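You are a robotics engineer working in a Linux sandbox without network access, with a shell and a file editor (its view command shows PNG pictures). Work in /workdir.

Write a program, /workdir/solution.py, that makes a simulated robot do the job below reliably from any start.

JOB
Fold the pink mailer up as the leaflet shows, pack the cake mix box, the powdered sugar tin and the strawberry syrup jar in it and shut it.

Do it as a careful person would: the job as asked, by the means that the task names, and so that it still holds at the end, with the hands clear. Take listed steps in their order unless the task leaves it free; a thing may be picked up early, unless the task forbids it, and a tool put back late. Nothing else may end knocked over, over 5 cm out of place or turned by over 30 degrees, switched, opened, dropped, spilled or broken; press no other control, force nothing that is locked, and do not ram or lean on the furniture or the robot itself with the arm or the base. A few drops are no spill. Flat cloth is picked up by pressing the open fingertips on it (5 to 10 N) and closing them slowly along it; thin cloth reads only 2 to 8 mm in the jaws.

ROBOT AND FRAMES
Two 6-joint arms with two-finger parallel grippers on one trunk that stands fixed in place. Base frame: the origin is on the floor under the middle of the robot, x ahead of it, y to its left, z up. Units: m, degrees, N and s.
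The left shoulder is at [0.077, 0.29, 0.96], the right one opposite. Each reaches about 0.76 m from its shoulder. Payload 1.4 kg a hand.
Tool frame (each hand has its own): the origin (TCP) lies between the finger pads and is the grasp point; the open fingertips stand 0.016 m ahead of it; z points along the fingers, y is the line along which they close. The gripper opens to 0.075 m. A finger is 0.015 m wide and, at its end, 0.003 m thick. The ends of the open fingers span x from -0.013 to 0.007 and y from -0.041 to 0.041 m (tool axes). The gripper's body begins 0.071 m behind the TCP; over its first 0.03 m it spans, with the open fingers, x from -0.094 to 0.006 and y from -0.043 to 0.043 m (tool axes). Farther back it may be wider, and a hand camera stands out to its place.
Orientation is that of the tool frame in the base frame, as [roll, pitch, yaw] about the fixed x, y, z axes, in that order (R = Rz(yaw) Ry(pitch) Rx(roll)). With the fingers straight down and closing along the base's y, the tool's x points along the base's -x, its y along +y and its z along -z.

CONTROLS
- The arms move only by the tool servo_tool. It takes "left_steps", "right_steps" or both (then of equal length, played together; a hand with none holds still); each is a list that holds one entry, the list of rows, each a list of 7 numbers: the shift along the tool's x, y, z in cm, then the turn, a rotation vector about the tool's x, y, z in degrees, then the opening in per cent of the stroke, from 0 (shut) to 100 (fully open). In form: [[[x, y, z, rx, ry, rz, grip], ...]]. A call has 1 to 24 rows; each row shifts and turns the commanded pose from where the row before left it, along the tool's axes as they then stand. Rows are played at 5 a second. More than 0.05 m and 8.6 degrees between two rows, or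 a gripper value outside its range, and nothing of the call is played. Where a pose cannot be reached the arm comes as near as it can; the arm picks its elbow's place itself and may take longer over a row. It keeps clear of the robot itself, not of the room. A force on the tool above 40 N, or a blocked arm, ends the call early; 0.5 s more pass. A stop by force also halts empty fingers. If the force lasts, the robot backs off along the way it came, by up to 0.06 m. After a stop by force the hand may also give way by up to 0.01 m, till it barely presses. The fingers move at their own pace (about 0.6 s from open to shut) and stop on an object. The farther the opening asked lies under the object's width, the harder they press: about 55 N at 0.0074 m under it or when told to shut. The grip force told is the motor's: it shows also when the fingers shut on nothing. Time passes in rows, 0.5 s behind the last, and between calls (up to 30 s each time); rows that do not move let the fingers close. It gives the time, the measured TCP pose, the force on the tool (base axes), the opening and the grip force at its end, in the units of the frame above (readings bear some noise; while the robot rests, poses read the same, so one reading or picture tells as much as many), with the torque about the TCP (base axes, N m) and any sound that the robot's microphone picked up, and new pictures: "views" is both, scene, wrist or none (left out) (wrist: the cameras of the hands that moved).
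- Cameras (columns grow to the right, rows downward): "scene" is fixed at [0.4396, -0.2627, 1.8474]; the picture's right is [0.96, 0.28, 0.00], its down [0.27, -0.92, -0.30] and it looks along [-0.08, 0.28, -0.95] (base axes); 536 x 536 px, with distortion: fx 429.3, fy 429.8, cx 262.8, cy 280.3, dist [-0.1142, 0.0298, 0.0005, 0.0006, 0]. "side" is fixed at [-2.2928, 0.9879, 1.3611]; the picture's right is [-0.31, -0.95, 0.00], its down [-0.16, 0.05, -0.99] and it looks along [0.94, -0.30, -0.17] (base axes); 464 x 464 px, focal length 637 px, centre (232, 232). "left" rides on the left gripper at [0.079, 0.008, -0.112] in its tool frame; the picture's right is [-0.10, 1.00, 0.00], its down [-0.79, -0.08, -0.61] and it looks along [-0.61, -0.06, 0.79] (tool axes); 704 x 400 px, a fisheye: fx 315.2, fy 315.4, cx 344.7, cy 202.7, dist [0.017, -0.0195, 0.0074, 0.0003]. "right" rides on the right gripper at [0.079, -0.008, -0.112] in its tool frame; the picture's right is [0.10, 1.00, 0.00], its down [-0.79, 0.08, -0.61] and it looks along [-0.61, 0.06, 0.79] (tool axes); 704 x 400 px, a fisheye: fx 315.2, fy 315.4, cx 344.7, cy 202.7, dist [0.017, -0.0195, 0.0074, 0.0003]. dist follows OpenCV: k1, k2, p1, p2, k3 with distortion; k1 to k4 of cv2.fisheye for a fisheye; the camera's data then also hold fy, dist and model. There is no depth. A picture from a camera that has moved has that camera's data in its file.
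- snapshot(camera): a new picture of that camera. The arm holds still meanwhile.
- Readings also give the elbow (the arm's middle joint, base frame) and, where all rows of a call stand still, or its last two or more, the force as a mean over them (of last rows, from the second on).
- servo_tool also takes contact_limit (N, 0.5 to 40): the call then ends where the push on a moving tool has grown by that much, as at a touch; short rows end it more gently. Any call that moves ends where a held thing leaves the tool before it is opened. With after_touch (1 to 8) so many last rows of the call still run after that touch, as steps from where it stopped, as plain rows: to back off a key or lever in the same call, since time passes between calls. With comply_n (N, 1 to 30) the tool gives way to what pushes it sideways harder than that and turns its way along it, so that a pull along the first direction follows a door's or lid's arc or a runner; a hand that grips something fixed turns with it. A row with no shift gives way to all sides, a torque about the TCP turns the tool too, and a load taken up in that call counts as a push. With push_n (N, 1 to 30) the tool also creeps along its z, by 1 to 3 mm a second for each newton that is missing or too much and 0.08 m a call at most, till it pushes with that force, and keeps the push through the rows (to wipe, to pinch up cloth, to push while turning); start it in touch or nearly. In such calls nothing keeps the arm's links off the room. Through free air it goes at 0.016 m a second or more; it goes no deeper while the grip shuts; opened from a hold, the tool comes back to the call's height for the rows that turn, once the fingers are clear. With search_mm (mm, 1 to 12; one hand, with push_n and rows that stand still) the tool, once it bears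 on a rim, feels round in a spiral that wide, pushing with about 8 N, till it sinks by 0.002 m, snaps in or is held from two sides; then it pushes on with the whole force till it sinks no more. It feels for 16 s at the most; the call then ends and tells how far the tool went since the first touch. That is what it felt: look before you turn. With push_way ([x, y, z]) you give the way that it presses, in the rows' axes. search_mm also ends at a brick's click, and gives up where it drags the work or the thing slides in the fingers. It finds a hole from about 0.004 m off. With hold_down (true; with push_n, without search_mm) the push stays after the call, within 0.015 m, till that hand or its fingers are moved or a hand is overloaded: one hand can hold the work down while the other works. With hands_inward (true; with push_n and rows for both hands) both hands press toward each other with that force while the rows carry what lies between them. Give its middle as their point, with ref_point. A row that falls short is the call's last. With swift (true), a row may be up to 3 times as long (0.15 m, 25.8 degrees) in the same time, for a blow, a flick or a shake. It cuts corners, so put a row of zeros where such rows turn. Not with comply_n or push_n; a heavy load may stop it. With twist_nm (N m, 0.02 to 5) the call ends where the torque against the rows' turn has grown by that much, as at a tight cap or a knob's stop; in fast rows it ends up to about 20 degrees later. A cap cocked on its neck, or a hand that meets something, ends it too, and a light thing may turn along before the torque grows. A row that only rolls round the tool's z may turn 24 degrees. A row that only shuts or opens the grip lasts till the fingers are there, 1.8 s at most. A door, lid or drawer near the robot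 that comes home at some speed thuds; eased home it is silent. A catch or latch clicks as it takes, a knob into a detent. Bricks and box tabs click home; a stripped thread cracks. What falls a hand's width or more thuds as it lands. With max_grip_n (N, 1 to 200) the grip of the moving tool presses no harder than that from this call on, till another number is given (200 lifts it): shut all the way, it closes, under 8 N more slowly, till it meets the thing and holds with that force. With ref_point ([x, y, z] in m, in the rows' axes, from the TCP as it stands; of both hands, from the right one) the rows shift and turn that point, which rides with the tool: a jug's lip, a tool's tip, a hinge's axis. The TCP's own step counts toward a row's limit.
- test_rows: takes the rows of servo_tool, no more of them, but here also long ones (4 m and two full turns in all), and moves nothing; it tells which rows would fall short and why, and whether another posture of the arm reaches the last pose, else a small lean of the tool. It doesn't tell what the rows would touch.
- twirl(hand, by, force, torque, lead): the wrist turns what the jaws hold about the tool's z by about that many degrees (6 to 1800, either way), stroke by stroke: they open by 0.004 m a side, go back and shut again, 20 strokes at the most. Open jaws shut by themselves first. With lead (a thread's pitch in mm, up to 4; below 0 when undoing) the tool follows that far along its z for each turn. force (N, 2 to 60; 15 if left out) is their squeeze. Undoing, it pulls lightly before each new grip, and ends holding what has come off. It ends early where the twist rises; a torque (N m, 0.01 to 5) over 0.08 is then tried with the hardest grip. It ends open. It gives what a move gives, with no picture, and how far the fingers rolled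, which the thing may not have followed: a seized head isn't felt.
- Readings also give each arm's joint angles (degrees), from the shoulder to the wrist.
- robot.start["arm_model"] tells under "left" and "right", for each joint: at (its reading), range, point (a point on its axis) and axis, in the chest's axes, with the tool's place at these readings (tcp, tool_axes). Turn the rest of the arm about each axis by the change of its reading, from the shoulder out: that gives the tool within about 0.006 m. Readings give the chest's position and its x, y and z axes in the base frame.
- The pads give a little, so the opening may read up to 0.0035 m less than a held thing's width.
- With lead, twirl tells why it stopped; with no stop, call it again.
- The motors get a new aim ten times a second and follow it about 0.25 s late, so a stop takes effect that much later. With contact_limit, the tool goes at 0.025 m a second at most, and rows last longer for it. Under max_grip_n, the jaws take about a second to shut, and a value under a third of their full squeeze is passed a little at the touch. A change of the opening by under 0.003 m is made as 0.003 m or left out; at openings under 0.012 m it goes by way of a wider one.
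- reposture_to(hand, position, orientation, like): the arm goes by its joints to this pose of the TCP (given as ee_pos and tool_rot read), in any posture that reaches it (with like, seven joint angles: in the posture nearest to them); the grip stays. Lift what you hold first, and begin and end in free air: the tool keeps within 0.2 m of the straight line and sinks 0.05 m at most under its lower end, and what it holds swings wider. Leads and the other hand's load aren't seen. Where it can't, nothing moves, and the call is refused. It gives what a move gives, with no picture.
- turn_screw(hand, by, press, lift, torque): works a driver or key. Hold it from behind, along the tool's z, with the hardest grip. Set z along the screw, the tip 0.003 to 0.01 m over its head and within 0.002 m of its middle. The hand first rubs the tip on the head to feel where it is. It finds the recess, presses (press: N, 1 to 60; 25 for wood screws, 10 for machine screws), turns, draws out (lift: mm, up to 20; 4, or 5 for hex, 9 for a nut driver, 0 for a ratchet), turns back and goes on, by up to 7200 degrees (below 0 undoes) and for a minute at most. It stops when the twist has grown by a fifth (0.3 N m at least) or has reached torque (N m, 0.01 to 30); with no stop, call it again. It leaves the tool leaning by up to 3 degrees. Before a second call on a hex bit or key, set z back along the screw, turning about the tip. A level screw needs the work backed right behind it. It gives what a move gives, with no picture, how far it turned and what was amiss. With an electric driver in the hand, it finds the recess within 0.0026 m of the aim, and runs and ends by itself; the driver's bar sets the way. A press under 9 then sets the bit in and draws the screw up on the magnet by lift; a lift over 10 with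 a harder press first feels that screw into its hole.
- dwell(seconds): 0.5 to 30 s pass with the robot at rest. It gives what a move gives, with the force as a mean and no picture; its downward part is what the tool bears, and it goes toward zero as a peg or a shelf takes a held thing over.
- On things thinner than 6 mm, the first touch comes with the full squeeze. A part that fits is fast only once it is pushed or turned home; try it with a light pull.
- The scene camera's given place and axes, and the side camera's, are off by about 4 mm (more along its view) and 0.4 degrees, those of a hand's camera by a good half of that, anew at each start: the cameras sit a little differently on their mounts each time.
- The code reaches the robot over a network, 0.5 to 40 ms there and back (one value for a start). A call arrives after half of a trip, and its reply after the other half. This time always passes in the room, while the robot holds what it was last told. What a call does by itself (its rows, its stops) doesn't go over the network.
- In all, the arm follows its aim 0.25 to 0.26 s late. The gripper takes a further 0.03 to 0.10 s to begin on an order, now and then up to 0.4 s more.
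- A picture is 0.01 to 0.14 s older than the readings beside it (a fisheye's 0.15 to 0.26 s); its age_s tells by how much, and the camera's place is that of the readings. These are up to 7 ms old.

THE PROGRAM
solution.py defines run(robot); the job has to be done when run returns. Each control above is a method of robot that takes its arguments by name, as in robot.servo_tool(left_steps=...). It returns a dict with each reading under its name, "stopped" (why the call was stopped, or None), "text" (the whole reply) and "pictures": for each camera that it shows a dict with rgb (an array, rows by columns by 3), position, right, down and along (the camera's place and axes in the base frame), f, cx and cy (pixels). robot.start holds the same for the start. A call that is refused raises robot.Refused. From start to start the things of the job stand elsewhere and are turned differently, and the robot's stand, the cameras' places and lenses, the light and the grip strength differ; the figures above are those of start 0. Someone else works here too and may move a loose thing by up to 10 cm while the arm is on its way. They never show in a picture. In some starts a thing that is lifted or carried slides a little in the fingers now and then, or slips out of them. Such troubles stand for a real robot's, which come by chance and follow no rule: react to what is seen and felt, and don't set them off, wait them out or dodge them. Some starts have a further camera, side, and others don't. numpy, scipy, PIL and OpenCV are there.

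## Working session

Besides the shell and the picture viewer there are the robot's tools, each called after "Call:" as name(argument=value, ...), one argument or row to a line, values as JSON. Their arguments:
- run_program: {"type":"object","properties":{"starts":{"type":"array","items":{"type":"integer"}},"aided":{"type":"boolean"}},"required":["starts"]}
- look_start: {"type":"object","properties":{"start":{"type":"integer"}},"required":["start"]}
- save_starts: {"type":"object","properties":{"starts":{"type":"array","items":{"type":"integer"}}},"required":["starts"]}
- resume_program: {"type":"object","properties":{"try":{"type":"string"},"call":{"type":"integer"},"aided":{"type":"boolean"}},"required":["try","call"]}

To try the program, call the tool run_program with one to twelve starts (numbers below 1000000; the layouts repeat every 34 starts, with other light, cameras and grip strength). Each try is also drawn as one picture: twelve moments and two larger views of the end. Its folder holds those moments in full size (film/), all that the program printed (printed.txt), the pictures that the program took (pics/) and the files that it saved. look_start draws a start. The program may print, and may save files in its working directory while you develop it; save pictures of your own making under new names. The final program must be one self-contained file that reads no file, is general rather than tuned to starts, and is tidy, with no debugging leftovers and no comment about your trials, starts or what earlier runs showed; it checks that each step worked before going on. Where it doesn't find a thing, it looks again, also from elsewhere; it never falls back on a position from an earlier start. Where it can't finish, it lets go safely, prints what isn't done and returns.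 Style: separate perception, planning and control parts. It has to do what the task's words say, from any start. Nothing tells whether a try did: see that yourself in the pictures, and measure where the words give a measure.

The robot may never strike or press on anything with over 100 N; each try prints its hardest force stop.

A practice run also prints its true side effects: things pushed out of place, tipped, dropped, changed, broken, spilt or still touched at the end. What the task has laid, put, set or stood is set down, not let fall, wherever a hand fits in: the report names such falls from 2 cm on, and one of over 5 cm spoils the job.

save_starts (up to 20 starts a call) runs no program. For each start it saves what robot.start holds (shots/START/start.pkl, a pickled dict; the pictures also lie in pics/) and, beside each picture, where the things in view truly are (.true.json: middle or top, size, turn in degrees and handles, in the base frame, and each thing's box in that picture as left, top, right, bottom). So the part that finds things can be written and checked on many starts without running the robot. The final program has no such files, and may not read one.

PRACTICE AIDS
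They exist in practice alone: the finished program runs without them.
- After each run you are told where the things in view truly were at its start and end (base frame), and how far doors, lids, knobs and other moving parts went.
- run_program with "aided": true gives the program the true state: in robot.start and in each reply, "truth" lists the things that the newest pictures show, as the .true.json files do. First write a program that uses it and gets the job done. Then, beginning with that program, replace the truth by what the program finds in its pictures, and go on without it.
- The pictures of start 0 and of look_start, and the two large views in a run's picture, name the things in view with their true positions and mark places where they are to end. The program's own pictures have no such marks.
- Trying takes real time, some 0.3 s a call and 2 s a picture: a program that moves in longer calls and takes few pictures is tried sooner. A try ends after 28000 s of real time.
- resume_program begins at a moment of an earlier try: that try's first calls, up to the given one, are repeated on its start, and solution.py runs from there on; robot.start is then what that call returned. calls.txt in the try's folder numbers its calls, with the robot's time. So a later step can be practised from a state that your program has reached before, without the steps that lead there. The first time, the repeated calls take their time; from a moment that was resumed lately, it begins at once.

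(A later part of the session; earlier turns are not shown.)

```bash
cd /workdir && ls && wc -l src/*.py && cat tools/exp && cat tools/build.py && cat tools/sum
```

```text
dev
pics
runs
shots
solution.py
src
start0
tools
v
   116 src/a_geometry.py
   127 src/b_robot.py
   125 src/c_mailer.py
   467 src/d_perception.py
    71 src/e_eyes.py
   251 src/f0_planning.py
   513 src/f1_steps.py
   164 src/g_stands.py
   227 src/i_control.py
   441 src/j_moves.py
   209 src/k_job.py
  2711 total
#!/bin/bash
# exp "ARGS of Lab" : writes a dev solution.py
cat > /workdir/solution.py <<F
import os; os.environ['OMP_NUM_THREADS']=os.environ['OPENBLAS_NUM_THREADS']='1'
import sys; sys.path.insert(0,'/workdir/dev')
from lab import *
def run(robot): Lab(robot,$1).play()
F
import glob,sys
src='\n\n'.join(open(f).read() for f in sorted(glob.glob('/workdir/src/*.py')))
open('/workdir/dev/sol.py','w').write(src)
if len(sys.argv)>1: open('/workdir/solution.py','w').write(src)
#!/bin/bash
# sum RUN : short summary of each start of a run
for d in /workdir/runs/$1_*; do echo "### $(basename $d)"; grep -E "^==|^!!|broke|Stopped|END|FAILED|Error|stay where" $d/log.txt | grep -v "left the tool" | sed -E 's/^== ([0-9]+) .* t=([0-9]+) call.*/\1@\2/; s/; the commanded pose.*//; s/\(the readings are from after the stop\)//; s/the force on the tool passed its limit at/F/' | grep -v "broke off: stopped" | awk '/^[0-9]+@/{printf "%s ",$0;next}{print substr($0,1,130)}'; done
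```

```bash
cd /workdir && cat src/k_job.py
```

```text
# ---------------------------------------------------------------------------------------------
# The job
# ---------------------------------------------------------------------------------------------

class Job(Hands):
    """The steps of the job. Each is checked by a look, and tried again if it did not work."""

    def steps(self):
        return ([('finding the things', self.get_bearings)] +
                [('creasing a side', self.fold, ('inner', side)) for side in SIDES] +
                [('raising the front wall', self.fold, 'front')] +
                [(f'folding a {ear} in', self.fold, (ear, side)) for ear in ('back ear', 'front ear') for side in SIDES] +
                [('raising the back wall', self.raise_back)] +
                [('rolling a side in', self.lock_side)] * len(SIDES) +
                [('packing the goods', self.pack)] * len(GOODS) +
                [('folding a wing', self.fold, ('wing', side)) for side in SIDES] +
                [('shutting the lid', self.close), ('putting the board back', self.put_board_back)])

    def work(self, first=0):
        steps = self.steps()
        for k, (_, step, *args) in list(enumerate(steps))[first:]:
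            self.begin(k, step, args)  # dev
            try:
                step(*args)
            except Trouble as trouble:
                print(f'Stopped: {trouble}. Not done:', ', '.join(dict.fromkeys(name for name, *_ in steps[k:])))
                break
        self.clear_away()

    def clear_away(self):
        self.withdraw(HANDS)
        try:
            self.go({hand: replace(PARKED[hand], width=OPEN) for hand in HANDS})
        except Trouble as trouble:
            print(f'The arms stay where they are: {trouble}')

    def attempt(self, move, *args):
        """Makes a move; if it breaks off, the hands withdraw."""
        try:
            return move(*args)
        except Trouble as trouble:
            print(f'A move broke off: {trouble}')
            self.withdraw()
        finally:
            self.eyes.pushed(6, 2.5, 1)

    def get_bearings(self):
        """Looks round from high up, and then at the blank from many sides, which shows the arms' errors."""
        views = [self.eyes.view(hand, self.rig.robot.start['pictures'][hand]) for hand in HANDS]
        seen = self.eyes.discover(views)
        for toward, pitch in ((0, 15), (45, 20), (-45, 20)):
            R = rz(toward) @ ry(-pitch) @ DOWN
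            self.go({hand: Way(frame(R, (310, 220 * side + toward, 990)), OPEN) for hand, side in zip(HANDS, SIDES)})
            views += [self.eyes.view(hand) for hand in HANDS]
            seen = (seen and self.eyes.follow(views[-2:])) or self.eyes.discover(views[-2:])
        self.survey() if seen else self.sweep_for_blank()
        self.eyes.take_stock(views)
        for swing, pitch, roll, far in ((30, -10, 12, 290), (-35, 15, -15, 270), (-15, -15, 17, 250), (45, 20, -8, 270)):
            views += self.watch(self.mailer.pose[:3, 3], spread=80, swing=swing, pitch=pitch, roll=roll, far=far)
            self.eyes.follow(views[-2:])
        self.eyes.tracker.anchor()
        missing = self.eyes.take_stock(views)
        for target in ((600, -200), (650, 300), (450, -450), (700, 0)):
            if missing:
                views += self.watch(np.array([*target, TABLE]), pitch=20, far=420)
                missing = self.eyes.take_stock(views)
        if set(missing) - {'leaflet'}:
            raise Trouble('not found: ' + ', '.join(missing))
        self.home = self.planner.block('board').pose

    def sweep_for_blank(self):
        for target in product((330, 480), (0, 200, -200)):
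            if self.eyes.discover(self.watch(np.array([*target, TABLE]), far=450)):
                return
        raise Trouble('the mailer is not to be seen')

    def stand(self, stage):
        """Slides the mailer to where the arms can do a stage of the job, with the board out of its way."""
        target = choose_stand(self.planner, stage)
        slide = self.carry if self.eyes.tracker.locked else self.drag
        for _ in range(7):
            if target is None or max(np.divide(apart(self.mailer.pose, target), (7, 2.2))) < 1:
                return
            self.note('stand %s %s' % (stage, vec(place_of(target))))  # dev
            by = clearing_shift(self.planner, target)
            if by is None:
                self.attempt(slide, next_stop(self.planner, target))
                self.survey()
            else:
                self.shift_board(by)

    def shift_board(self, by):
        self.attempt(self.shove, by)
        things = riders(self.planner)
        views = self.locate(self.planner.block('board'), np.linalg.norm(by))
        for good in things:
            self.eyes.find(good, views, np.linalg.norm(by), 20)

    def put_board_back(self):
        for _ in range(3):
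            by = (self.home - self.planner.block('board').pose)[:3, 3]
            if np.linalg.norm(by) > 25:
                self.shift_board(by)

    def fold(self, name):
        """Folds a panel till it is seen to rest far enough up."""
        stage, crush = kind(name), 23
        for _ in range(6):
            angle = self.mailer.angle(name)
            if angle >= LEAST[stage]:
                return
            self.stand('box' if stage == 'wing' else stage)
            if stage in ('wing', 'front ear'):
                self.attempt(self.wing if stage == 'wing' else self.front_ear, name[1])
            elif stage == 'inner' or angle < LIFTED:
                self.attempt(self.pinch_lift, name)
            elif stage == 'front':
                self.attempt(self.scoop, name, crush)
                crush = min(crush + 3, 30)
            else:
                self.attempt(self.scoop, name)
            self.survey(name)
        if self.mailer.angle(name) < LEAST[stage] - 3:
            raise Trouble(f'the {stage} does not stay folded')

    def raise_back(self):
        for _ in range(3):
            if not self.planner.keeper:
                self.stand('crank')
                self.attempt(self.crank)
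            if self.planner.keeper:
                self.tilt_back(87)
            self.survey('back')
            if self.planner.keeper and 85 < self.mailer.angle('back') < 89:
                return
        if not self.planner.keeper or not 83 < self.mailer.angle('back') < 91:
            raise Trouble('the back wall does not stand')

    def lock_side(self):
        """Rolls a side over its two ears till its tabs have clicked into their slots."""
        locked = [side for side in SIDES if ('outer', side) in self.eyes.tracker.locked]
        side = -locked[0] if locked else SIDES[HANDS.index(self.planner.keeper)]
        outer, rim, inner = [(name, side) for name in ('outer', 'rim', 'inner')]
        clicks = self.rig.clicks
        for _ in range(4):
            if locked and self.planner.keeper != HANDS[side < 0]:
                self.attempt(self.take_over, -side)
                self.survey(('back ear', side))
                self.stand('box')
            rolled = self.mailer.angle(outer) > 80 and self.mailer.angle(rim) + self.mailer.angle(inner) > 160
            for last in (105, 112, 120):
                if not rolled and self.mailer.angle(('back ear', side)) < LEAST['back ear']:
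                    self.attempt(self.back_ear, side, last)
                    self.survey(('back ear', side))
            self.attempt(self.reseat if rolled else self.roll, side)
            if self.rig.clicks - clicks >= 2:
                break
            self.withdraw()
            self.survey(outer, inner, outer)
        else:
            raise Trouble('the tabs of a side do not click in')
        self.eyes.tracker.lock([outer, rim, inner, ('front ear', side), ('back ear', side)])
        if locked:
            self.withdraw(HANDS)
            self.survey()

    def pack(self):
        """Packs the nearest good that is not yet in the box. One that is hard to take is first turned or brought nearer."""
        loose = [self.planner.block(good.name) for good in GOODS if self.planner.block(good.name).packed is None]
        good = min(loose, key=lambda g: min(np.linalg.norm(g.pose[:3, 3] - MOUNT[hand]) for hand in HANDS))
        for _ in range(10):
            self.locate(good)
            move, *args = packing_move(self.planner, good)
            if move == 'shift':
                self.shift_board(*args)
            else:
                self.attempt(self.nudge if move == 'turn' else self.transfer, good, *args)
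            if outside(apply(inverse(self.mailer.pose), good.pose[:3, 3]), EDGES[0]) < 0:
                self.eyes.find(good, self.survey(), 10, 8)
                good.packed = inverse(self.mailer.pose) @ good.pose
                return
        raise Trouble(f'the {good.name} could not be packed')

    def locate(self, block, reach=30):
        """Finds a thing anew, from other sides and farther round if need be. Gives the views that show it."""
        for swing, pitch, far, more in ((0, 20, 300, 0), (0, 20, 380, 100), (30, 30, 400, 130), (-30, 10, 450, 220)):
            options = [o for hand in HANDS for o in viewing_options(hand, block.pose[:3, 3], swing, pitch, 0, far + block.size[0] / 3)]
            paths = self.planner.best(options).ways(self.mailer)
            if paths:
                self.reach(paths)
                views = [self.eyes.view(hand) for hand in paths]
                if self.eyes.find(block, views, reach + more, 30 if block.name == 'board' else 90) > SURE:
                    if block.name != 'board':
                        block.pose = self.resting(block.pose)
                    return views
        raise Trouble(f'the {block.name} is not to be seen')

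    def close(self):
        for _ in range(3):
            self.stand('box')
            self.attempt(self.shut)
            self.survey('lid', 'flap')
            if self.mailer.angle('lid') > 86:
                return
        raise Trouble('the lid does not stay shut')


def run(robot):
    Job(Rig(robot)).work()
```

```bash
cd /workdir && cat dev/lab.py && tools/exp "stop=99,probe=0" && python3 tools/build.py && python3 -c "
import sys; sys.path.insert(0,'dev')
import lab" && free -m
```

```text
import sys,os,pickle,glob,time,traceback
sys.path[:0]=['/workdir/dev','/workdir/tools']
for f in sorted(glob.glob('/workdir/src/*.py')): exec(compile(open(f).read(),f,'exec'))
from PIL import Image
np.set_printoptions(precision=1,suppress=True,linewidth=190)
TN={'front wall':'front','back wall':'back','lid':'lid','front flap':'flap','flap':'flap','lid flap':'flap','tuck flap':'flap'}
for s_,n_ in((1,'right'),(-1,'left')):
    for a_,b_ in(('front ear',)*2,('back ear',)*2,('outer wall','outer'),('wall top','rim'),('inner wall','inner'),('lid wing','wing'),('wing','wing')): TN[n_+' '+a_]=(b_,s_)
def vec(v): return '('+','.join('%.0f'%x for x in v).replace('-0','0')+')'
def short(n): return n[:2] if isinstance(n,str) else 'lr'[n[1]>0]+'.'+''.join(w[:2] for w in n[0].split())
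def true_mailer(things,old=None):
    T={t['name'].replace('pink mailer ',''):t for t in things}; ang=dict(old.angles) if old else {}
    for k,t in T.items():
        if 'now' in t: ang[TN[k]]=t['now']
    A=[];B=[]
    for k,v in{'front wall':(0,-66.5),'back wall':(0,66.5),'right outer wall':(108.2,0),'left outer wall':(-108.2,0),'pink mailer':(0,0)}.items():
        if k in T: A.append(v); B.append(np.array(T[k].get('pivot',T[k]['centre'])[:2])*1000)
    if len(A)<2: return Mailer(old.pose,ang) if old else None
    A=np.array(A);B=np.array(B);a=A-A.mean(0);b=B-B.mean(0)
    th=np.degrees(np.arctan2((a[:,0]*b[:,1]-a[:,1]*b[:,0]).sum(),(a*b).sum()))
    return Mailer(frame(rz(th),[*(B.mean(0)-rz(th)[:2,:2]@A.mean(0)),740]),ang)
def describe(m): return 'M(%.0f,%.0f,%.1f) '%(*m.pose[:2,3],heading(m.pose))+' '.join('%s=%.0f'%(short(k),v) for k,v in m.angles.items() if abs(v)>1.5)
class Tap:
    """wraps robot: keeps truth, numbers calls, saves pictures with state"""
    def __init__(s,robot): s.r=robot; s.start=robot.start; s.Refused=robot.Refused; s.m=None; s.n=s.m_n=0; s.things={}; s.rig=None; s.note(robot.start)
    def note(s,r):
        if 't' in r: s.last=r
        if r.get('truth'):
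            s.m=true_mailer(r['truth'],s.m); s.things.update({t['name']:t for t in r['truth']})
    def __getattr__(s,k):
        def f(**a):
            r=getattr(s.r,k)(**a); s.n+=1; s.m_n=s.n if k=='servo_tool' else s.m_n; s.note(r) if k!='test_rows' else 0
            if k!='test_rows':
                if r['stopped'] or 'short' in r['text']: print('!!',r['t'],(r['stopped'] or '').split(';')[0][11:],*[l[-75:] for l in r['text'].split('\n') if 'short' in l])
                for l in r['text'].split('\n'):
                    if any(k in l.lower() for k in('sound','hear','click','thud','microph')): print('    %.1f'%r['t'],l)
            return r
        return f
class LabEyes(Eyes):
    def view(s,hand,picture=None):
        picture=picture or s.rig.picture(hand); v=Eyes.view(s,hand,picture); s.count=getattr(s,'count',0)+1; v.tag='%03d%s'%(s.count,hand[0]); t=s.rig.robot
        pickle.dump((picture,s.rig.arms,hand,s.greys[hand],s.tracker.state,s.tracker.cov,t.m,t.things,s.planner.blocks),open('v_%s.pkl'%v.tag,'wb')); return v
    def tell(s,tag,views,ok,before):
        m,t=s.planner.mailer,s.rig.robot.m; o=[]; c=place_of(m.pose)-before
        sup=[(v.tag,*s.tracker.support([v])) for v in views]; o+=['%s:%d/%d'%x for x in sup if not ok or x[1]<.8*x[2] or x[2]<40]
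        if np.abs(c*(1,1,2)).max()>7: o.append('c'+vec(c))
        if t:
            d=place_of(m.pose)-place_of(t.pose)
            if np.abs((d-getattr(s,'d',99))*(1,1,2)).max()>4: s.d=d; o.append('d'+vec(d))
            e={n:m.angle(n)-t.angle(n) for n in NAMES[1:]}
            for k in SIDES: e['inner',k]+=e.pop(('rim',k))
            o+=['%s%+.0f'%(short(n),x) for n,x in e.items() if abs(x)>2.5+2*(kind(n)=='inner')]
        news=s.job.news(None if t else m)
        if o or news or not ok: print('  ',views[0].tag[:3],'' if ok else 'FAILED',*o,'|',news)
    def follow(s,views,loose=()):
        b=place_of(s.planner.mailer.pose); ok=Eyes.follow(s,views,loose); s.tell('look',views,ok,b); return ok
    def discover(s,views):
        b=place_of(s.planner.mailer.pose); ok=Eyes.discover(s,views); s.tell('discover',views,ok,b); return ok
    def find(s,block,views,reach,spin):
        b=place_of(block.pose); q=Eyes.find(s,block,views,reach,spin); t=[t for n,t in s.rig.robot.things.items() if block.name in n.split() and 'centre' in t]
        print('   find',block.name,views[-1].tag,'%.2f'%q,vec(place_of(block.pose)),*['d'+vec(block.pose[:2,3]-1000*np.array(t['centre'][:2])) for t in t[:1]]); return q
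class Lab(Job):
    def __init__(s,robot,run=None,call=0,stop=99,probe=True):
        sys.stdout=open('log.txt','w',buffering=1); s.robot=Tap(robot); s.stop,s.probe,s.seen,s.first,s.clock=stop,probe,[],0,time.process_time()
        Job.__init__(s,Rig(s.robot)); s.eyes=LabEyes(s.rig,s.planner); s.eyes.job=s; s.rig.trace=lambda h,x: s.note('  x'+vec(x),s.mailer.pose,h,truth=s.probe>1)
        if run:
            t=robot.start['t']; f=min(glob.glob('/workdir/runs/%s*/st_*.pkl'%run),key=lambda f:abs(float(f.split('st_')[-1][:-4])-t))
            arms,s.robot.m,s.robot.n,s.robot.things,s.eyes.tracker,s.eyes.greys,s.eyes.count,pl,s.first,more=pickle.load(open(f,'rb')); print('resume',t,f[-13:],'step',s.first)
            s.robot.n=s.robot.m_n=call or s.robot.n; s.eyes.tracker.locked=getattr(s.eyes.tracker,'locked',set()); s.arms.update(arms); vars(s.planner).update(pl); vars(s).update(more); s.eyes.publish()
    def save(s):
        pickle.dump((s.arms,s.robot.m,s.robot.m_n,s.robot.things,s.eyes.tracker,s.eyes.greys,getattr(s.eyes,'count',0),{k:v for k,v in vars(s.planner).items() if k!='arms'},s.k,
                     {k:v for k,v in vars(s).items() if k in('home',)}),open('st_%.1f.pkl'%s.robot.last['t'],'wb'))
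    def begin(s,k,step,args):
        s.k=k; s.save(); print('== %d %s%s t=%.0f call %d cpu %.0f'%(k,step.__name__,args,s.robot.last['t'],s.robot.m_n,time.process_time()-s.clock))
        if k>=s.stop: raise SystemExit
    def attempt(s,move,*a):
        s.save(); print(' -%d'%s.robot.m_n,end=''); return Job.attempt(s,move,*a)
    def play(s):
        try: s.work(s.first)
        except SystemExit: pass
        except Exception: print(traceback.format_exc()[-900:])
        print('END t=%.0f'%s.robot.last['t'],describe(s.robot.m) if s.robot.m else '')
    def news(s,m=None):
        m=m or s.robot.m; o=[]; seen=s.seen=s.seen or {'p':0}
        if np.abs((place_of(m.pose)-seen['p'])*(1,1,2)).max()>3.5: seen['p']=place_of(m.pose); o.append('M'+vec(seen['p']))
        for n in NAMES[1:]:
            if abs(m.angle(n)-seen.get(n,0))>1.6: seen[n]=m.angle(n); o.append('%s=%.0f'%(short(n),seen[n]))
        return ' '.join(o)
    def note(s,tag,*a,truth=0):
        if not a or isinstance(a[0],Way): return print(' ',tag,' || '.join(show(s.planner,w) for w in a))
        if truth and s.probe and s.robot.m: s.robot.snapshot(camera='scene')
        F,o=a[0],''
        for h in a[1:]:
            r=s.arms[h]; o+=' %s e%s F%s w%.0f'%(h[0].upper(),vec(-r.miss()@F[:3,:3]),vec(r.force@F[:3,:3]),r.width)
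        print('    ',tag,o,'|',s.news() if s.robot.m else '',*(['%.1f/%.1f/%.1f'%(s.robot.m.angle(('outer',k)),s.robot.m.angle(('rim',k)),sum(s.robot.m.angle((n,k)) for n in('outer','rim','inner'))) for k in [SIDES[HANDS.index(a[1])]*-1]] if truth>1 and s.robot.m else []))
def load_view(f):
    pic,arms,hand,greys,state,cov,m,things,blocks=pickle.load(open(f,'rb')); tr=Tracker(); tr.state,tr.cov=state,cov
    v=View(pic,arms[hand],arms[OTHER[hand]],np.median(greys,axis=0) if len(greys)>4 else None); v.pic=pic; v.things=things; v.blocks=blocks; return v,tr,m
def guarded(f):
    def run(robot):
        try: f(robot)
        except Exception: print(traceback.format_exc()[-700:])
    return run
def fake(x,y,yaw,angles={}):
    arms={}
    for h in HANDS:
        T=PARKED[h].pose; arms[h]=Arm(h,{h+'_tool_rot':Rotation.from_matrix(T[:3,:3]).as_euler('xyz',degrees=True),h+'_ee_pos':T[:3,3]/1000,h+'_force':[0,0,0],h+'_gripper_width':0})
    p=Planner(arms); p.mailer=Mailer(frame(rz(yaw),(x,y,740)),dict(angles)); return p
def show(p,w):
    T=inverse(p.mailer.pose)@w.pose; z=-T[:3,2]; t=np.degrees(np.arccos(z[2])); return '%s cam%.0f lean%s'%(vec(apply(T,w.at)),heading(T),vec(z[:2]/max(np.hypot(*z[:2]),1e-9)*t))
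def why(p,hand,ways):
    """worst joint room, plate gap and nearest panel"""
    o=[]
    for i,w in enumerate(ways):
        st=Stance(p.arms[hand],w); q=np.degrees(p.arms[hand].joints(w.pose)[0]); m=p.mailer.bent(w.angles)
        c=st.clearance(m,p.blocks,w.touch,1); who=''
        if c<12:
            hp=hand_points(w.width); pts=np.vstack([apply(w.pose,hp),st.true[HAND_BALLS:]]); rad=np.r_[np.zeros(len(hp)),RADII[HAND_BALLS:]]; b=(1e9,'')
            for k,(n,F) in enumerate(m.frames().items()):
                l=apply(inverse(F),pts); g=np.hypot((l[:,:2]@EDGES[k][:,:2].T+EDGES[k][:,2]).max(1).clip(0),l[:,2]-1.5)-rad
                if n in w.touch or (w.touch and F[2,2]>.99 and abs(F[2,3]-740)<10): g[:2*len(FINGER)]=1e9
                j=g.argmin(); b=min(b,(g[j],short(n)+':'+(str(hp[j].astype(int).tolist()).replace(' ','') if j<len(hp) else 'B%d'%(j-len(hp)+HAND_BALLS))))
            who='%.0f'%c+(b[1] if b[0]-3<c+.5 else 'table')
        j=np.minimum(q-np.degrees(LOW),np.degrees(HIGH)-q).argmin()
        e=('j%d=%.0f/r%.0f'%(j,q[j],st.room) if st.room<7 else 'plate%.1f'%st.ease() if st.ease()<1 else '')
        if e or who: o.append('%d[%s %s]'%(i,e,who))
    return ' '.join(o)
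def why2(p,hand,ways,other):
    b=Stance(p.arms[OTHER[hand]],other); o=[]
    for i,w in enumerate(ways):
        a=Stance(p.arms[hand],w); g=np.minimum(cdist(a.read,b.read),cdist(a.true,b.true))-RADII[:,None]-RADII
        if g.min()<12: o.append('%d[%.0f %d-%d]'%(i,g.min(),*np.unravel_index(g.argmin(),g.shape)))
    return ' '.join(o)
               total        used        free      shared  buff/cache   available
Mem:            3984         349        3563          13         298        3635
Swap:              0           0           0
```

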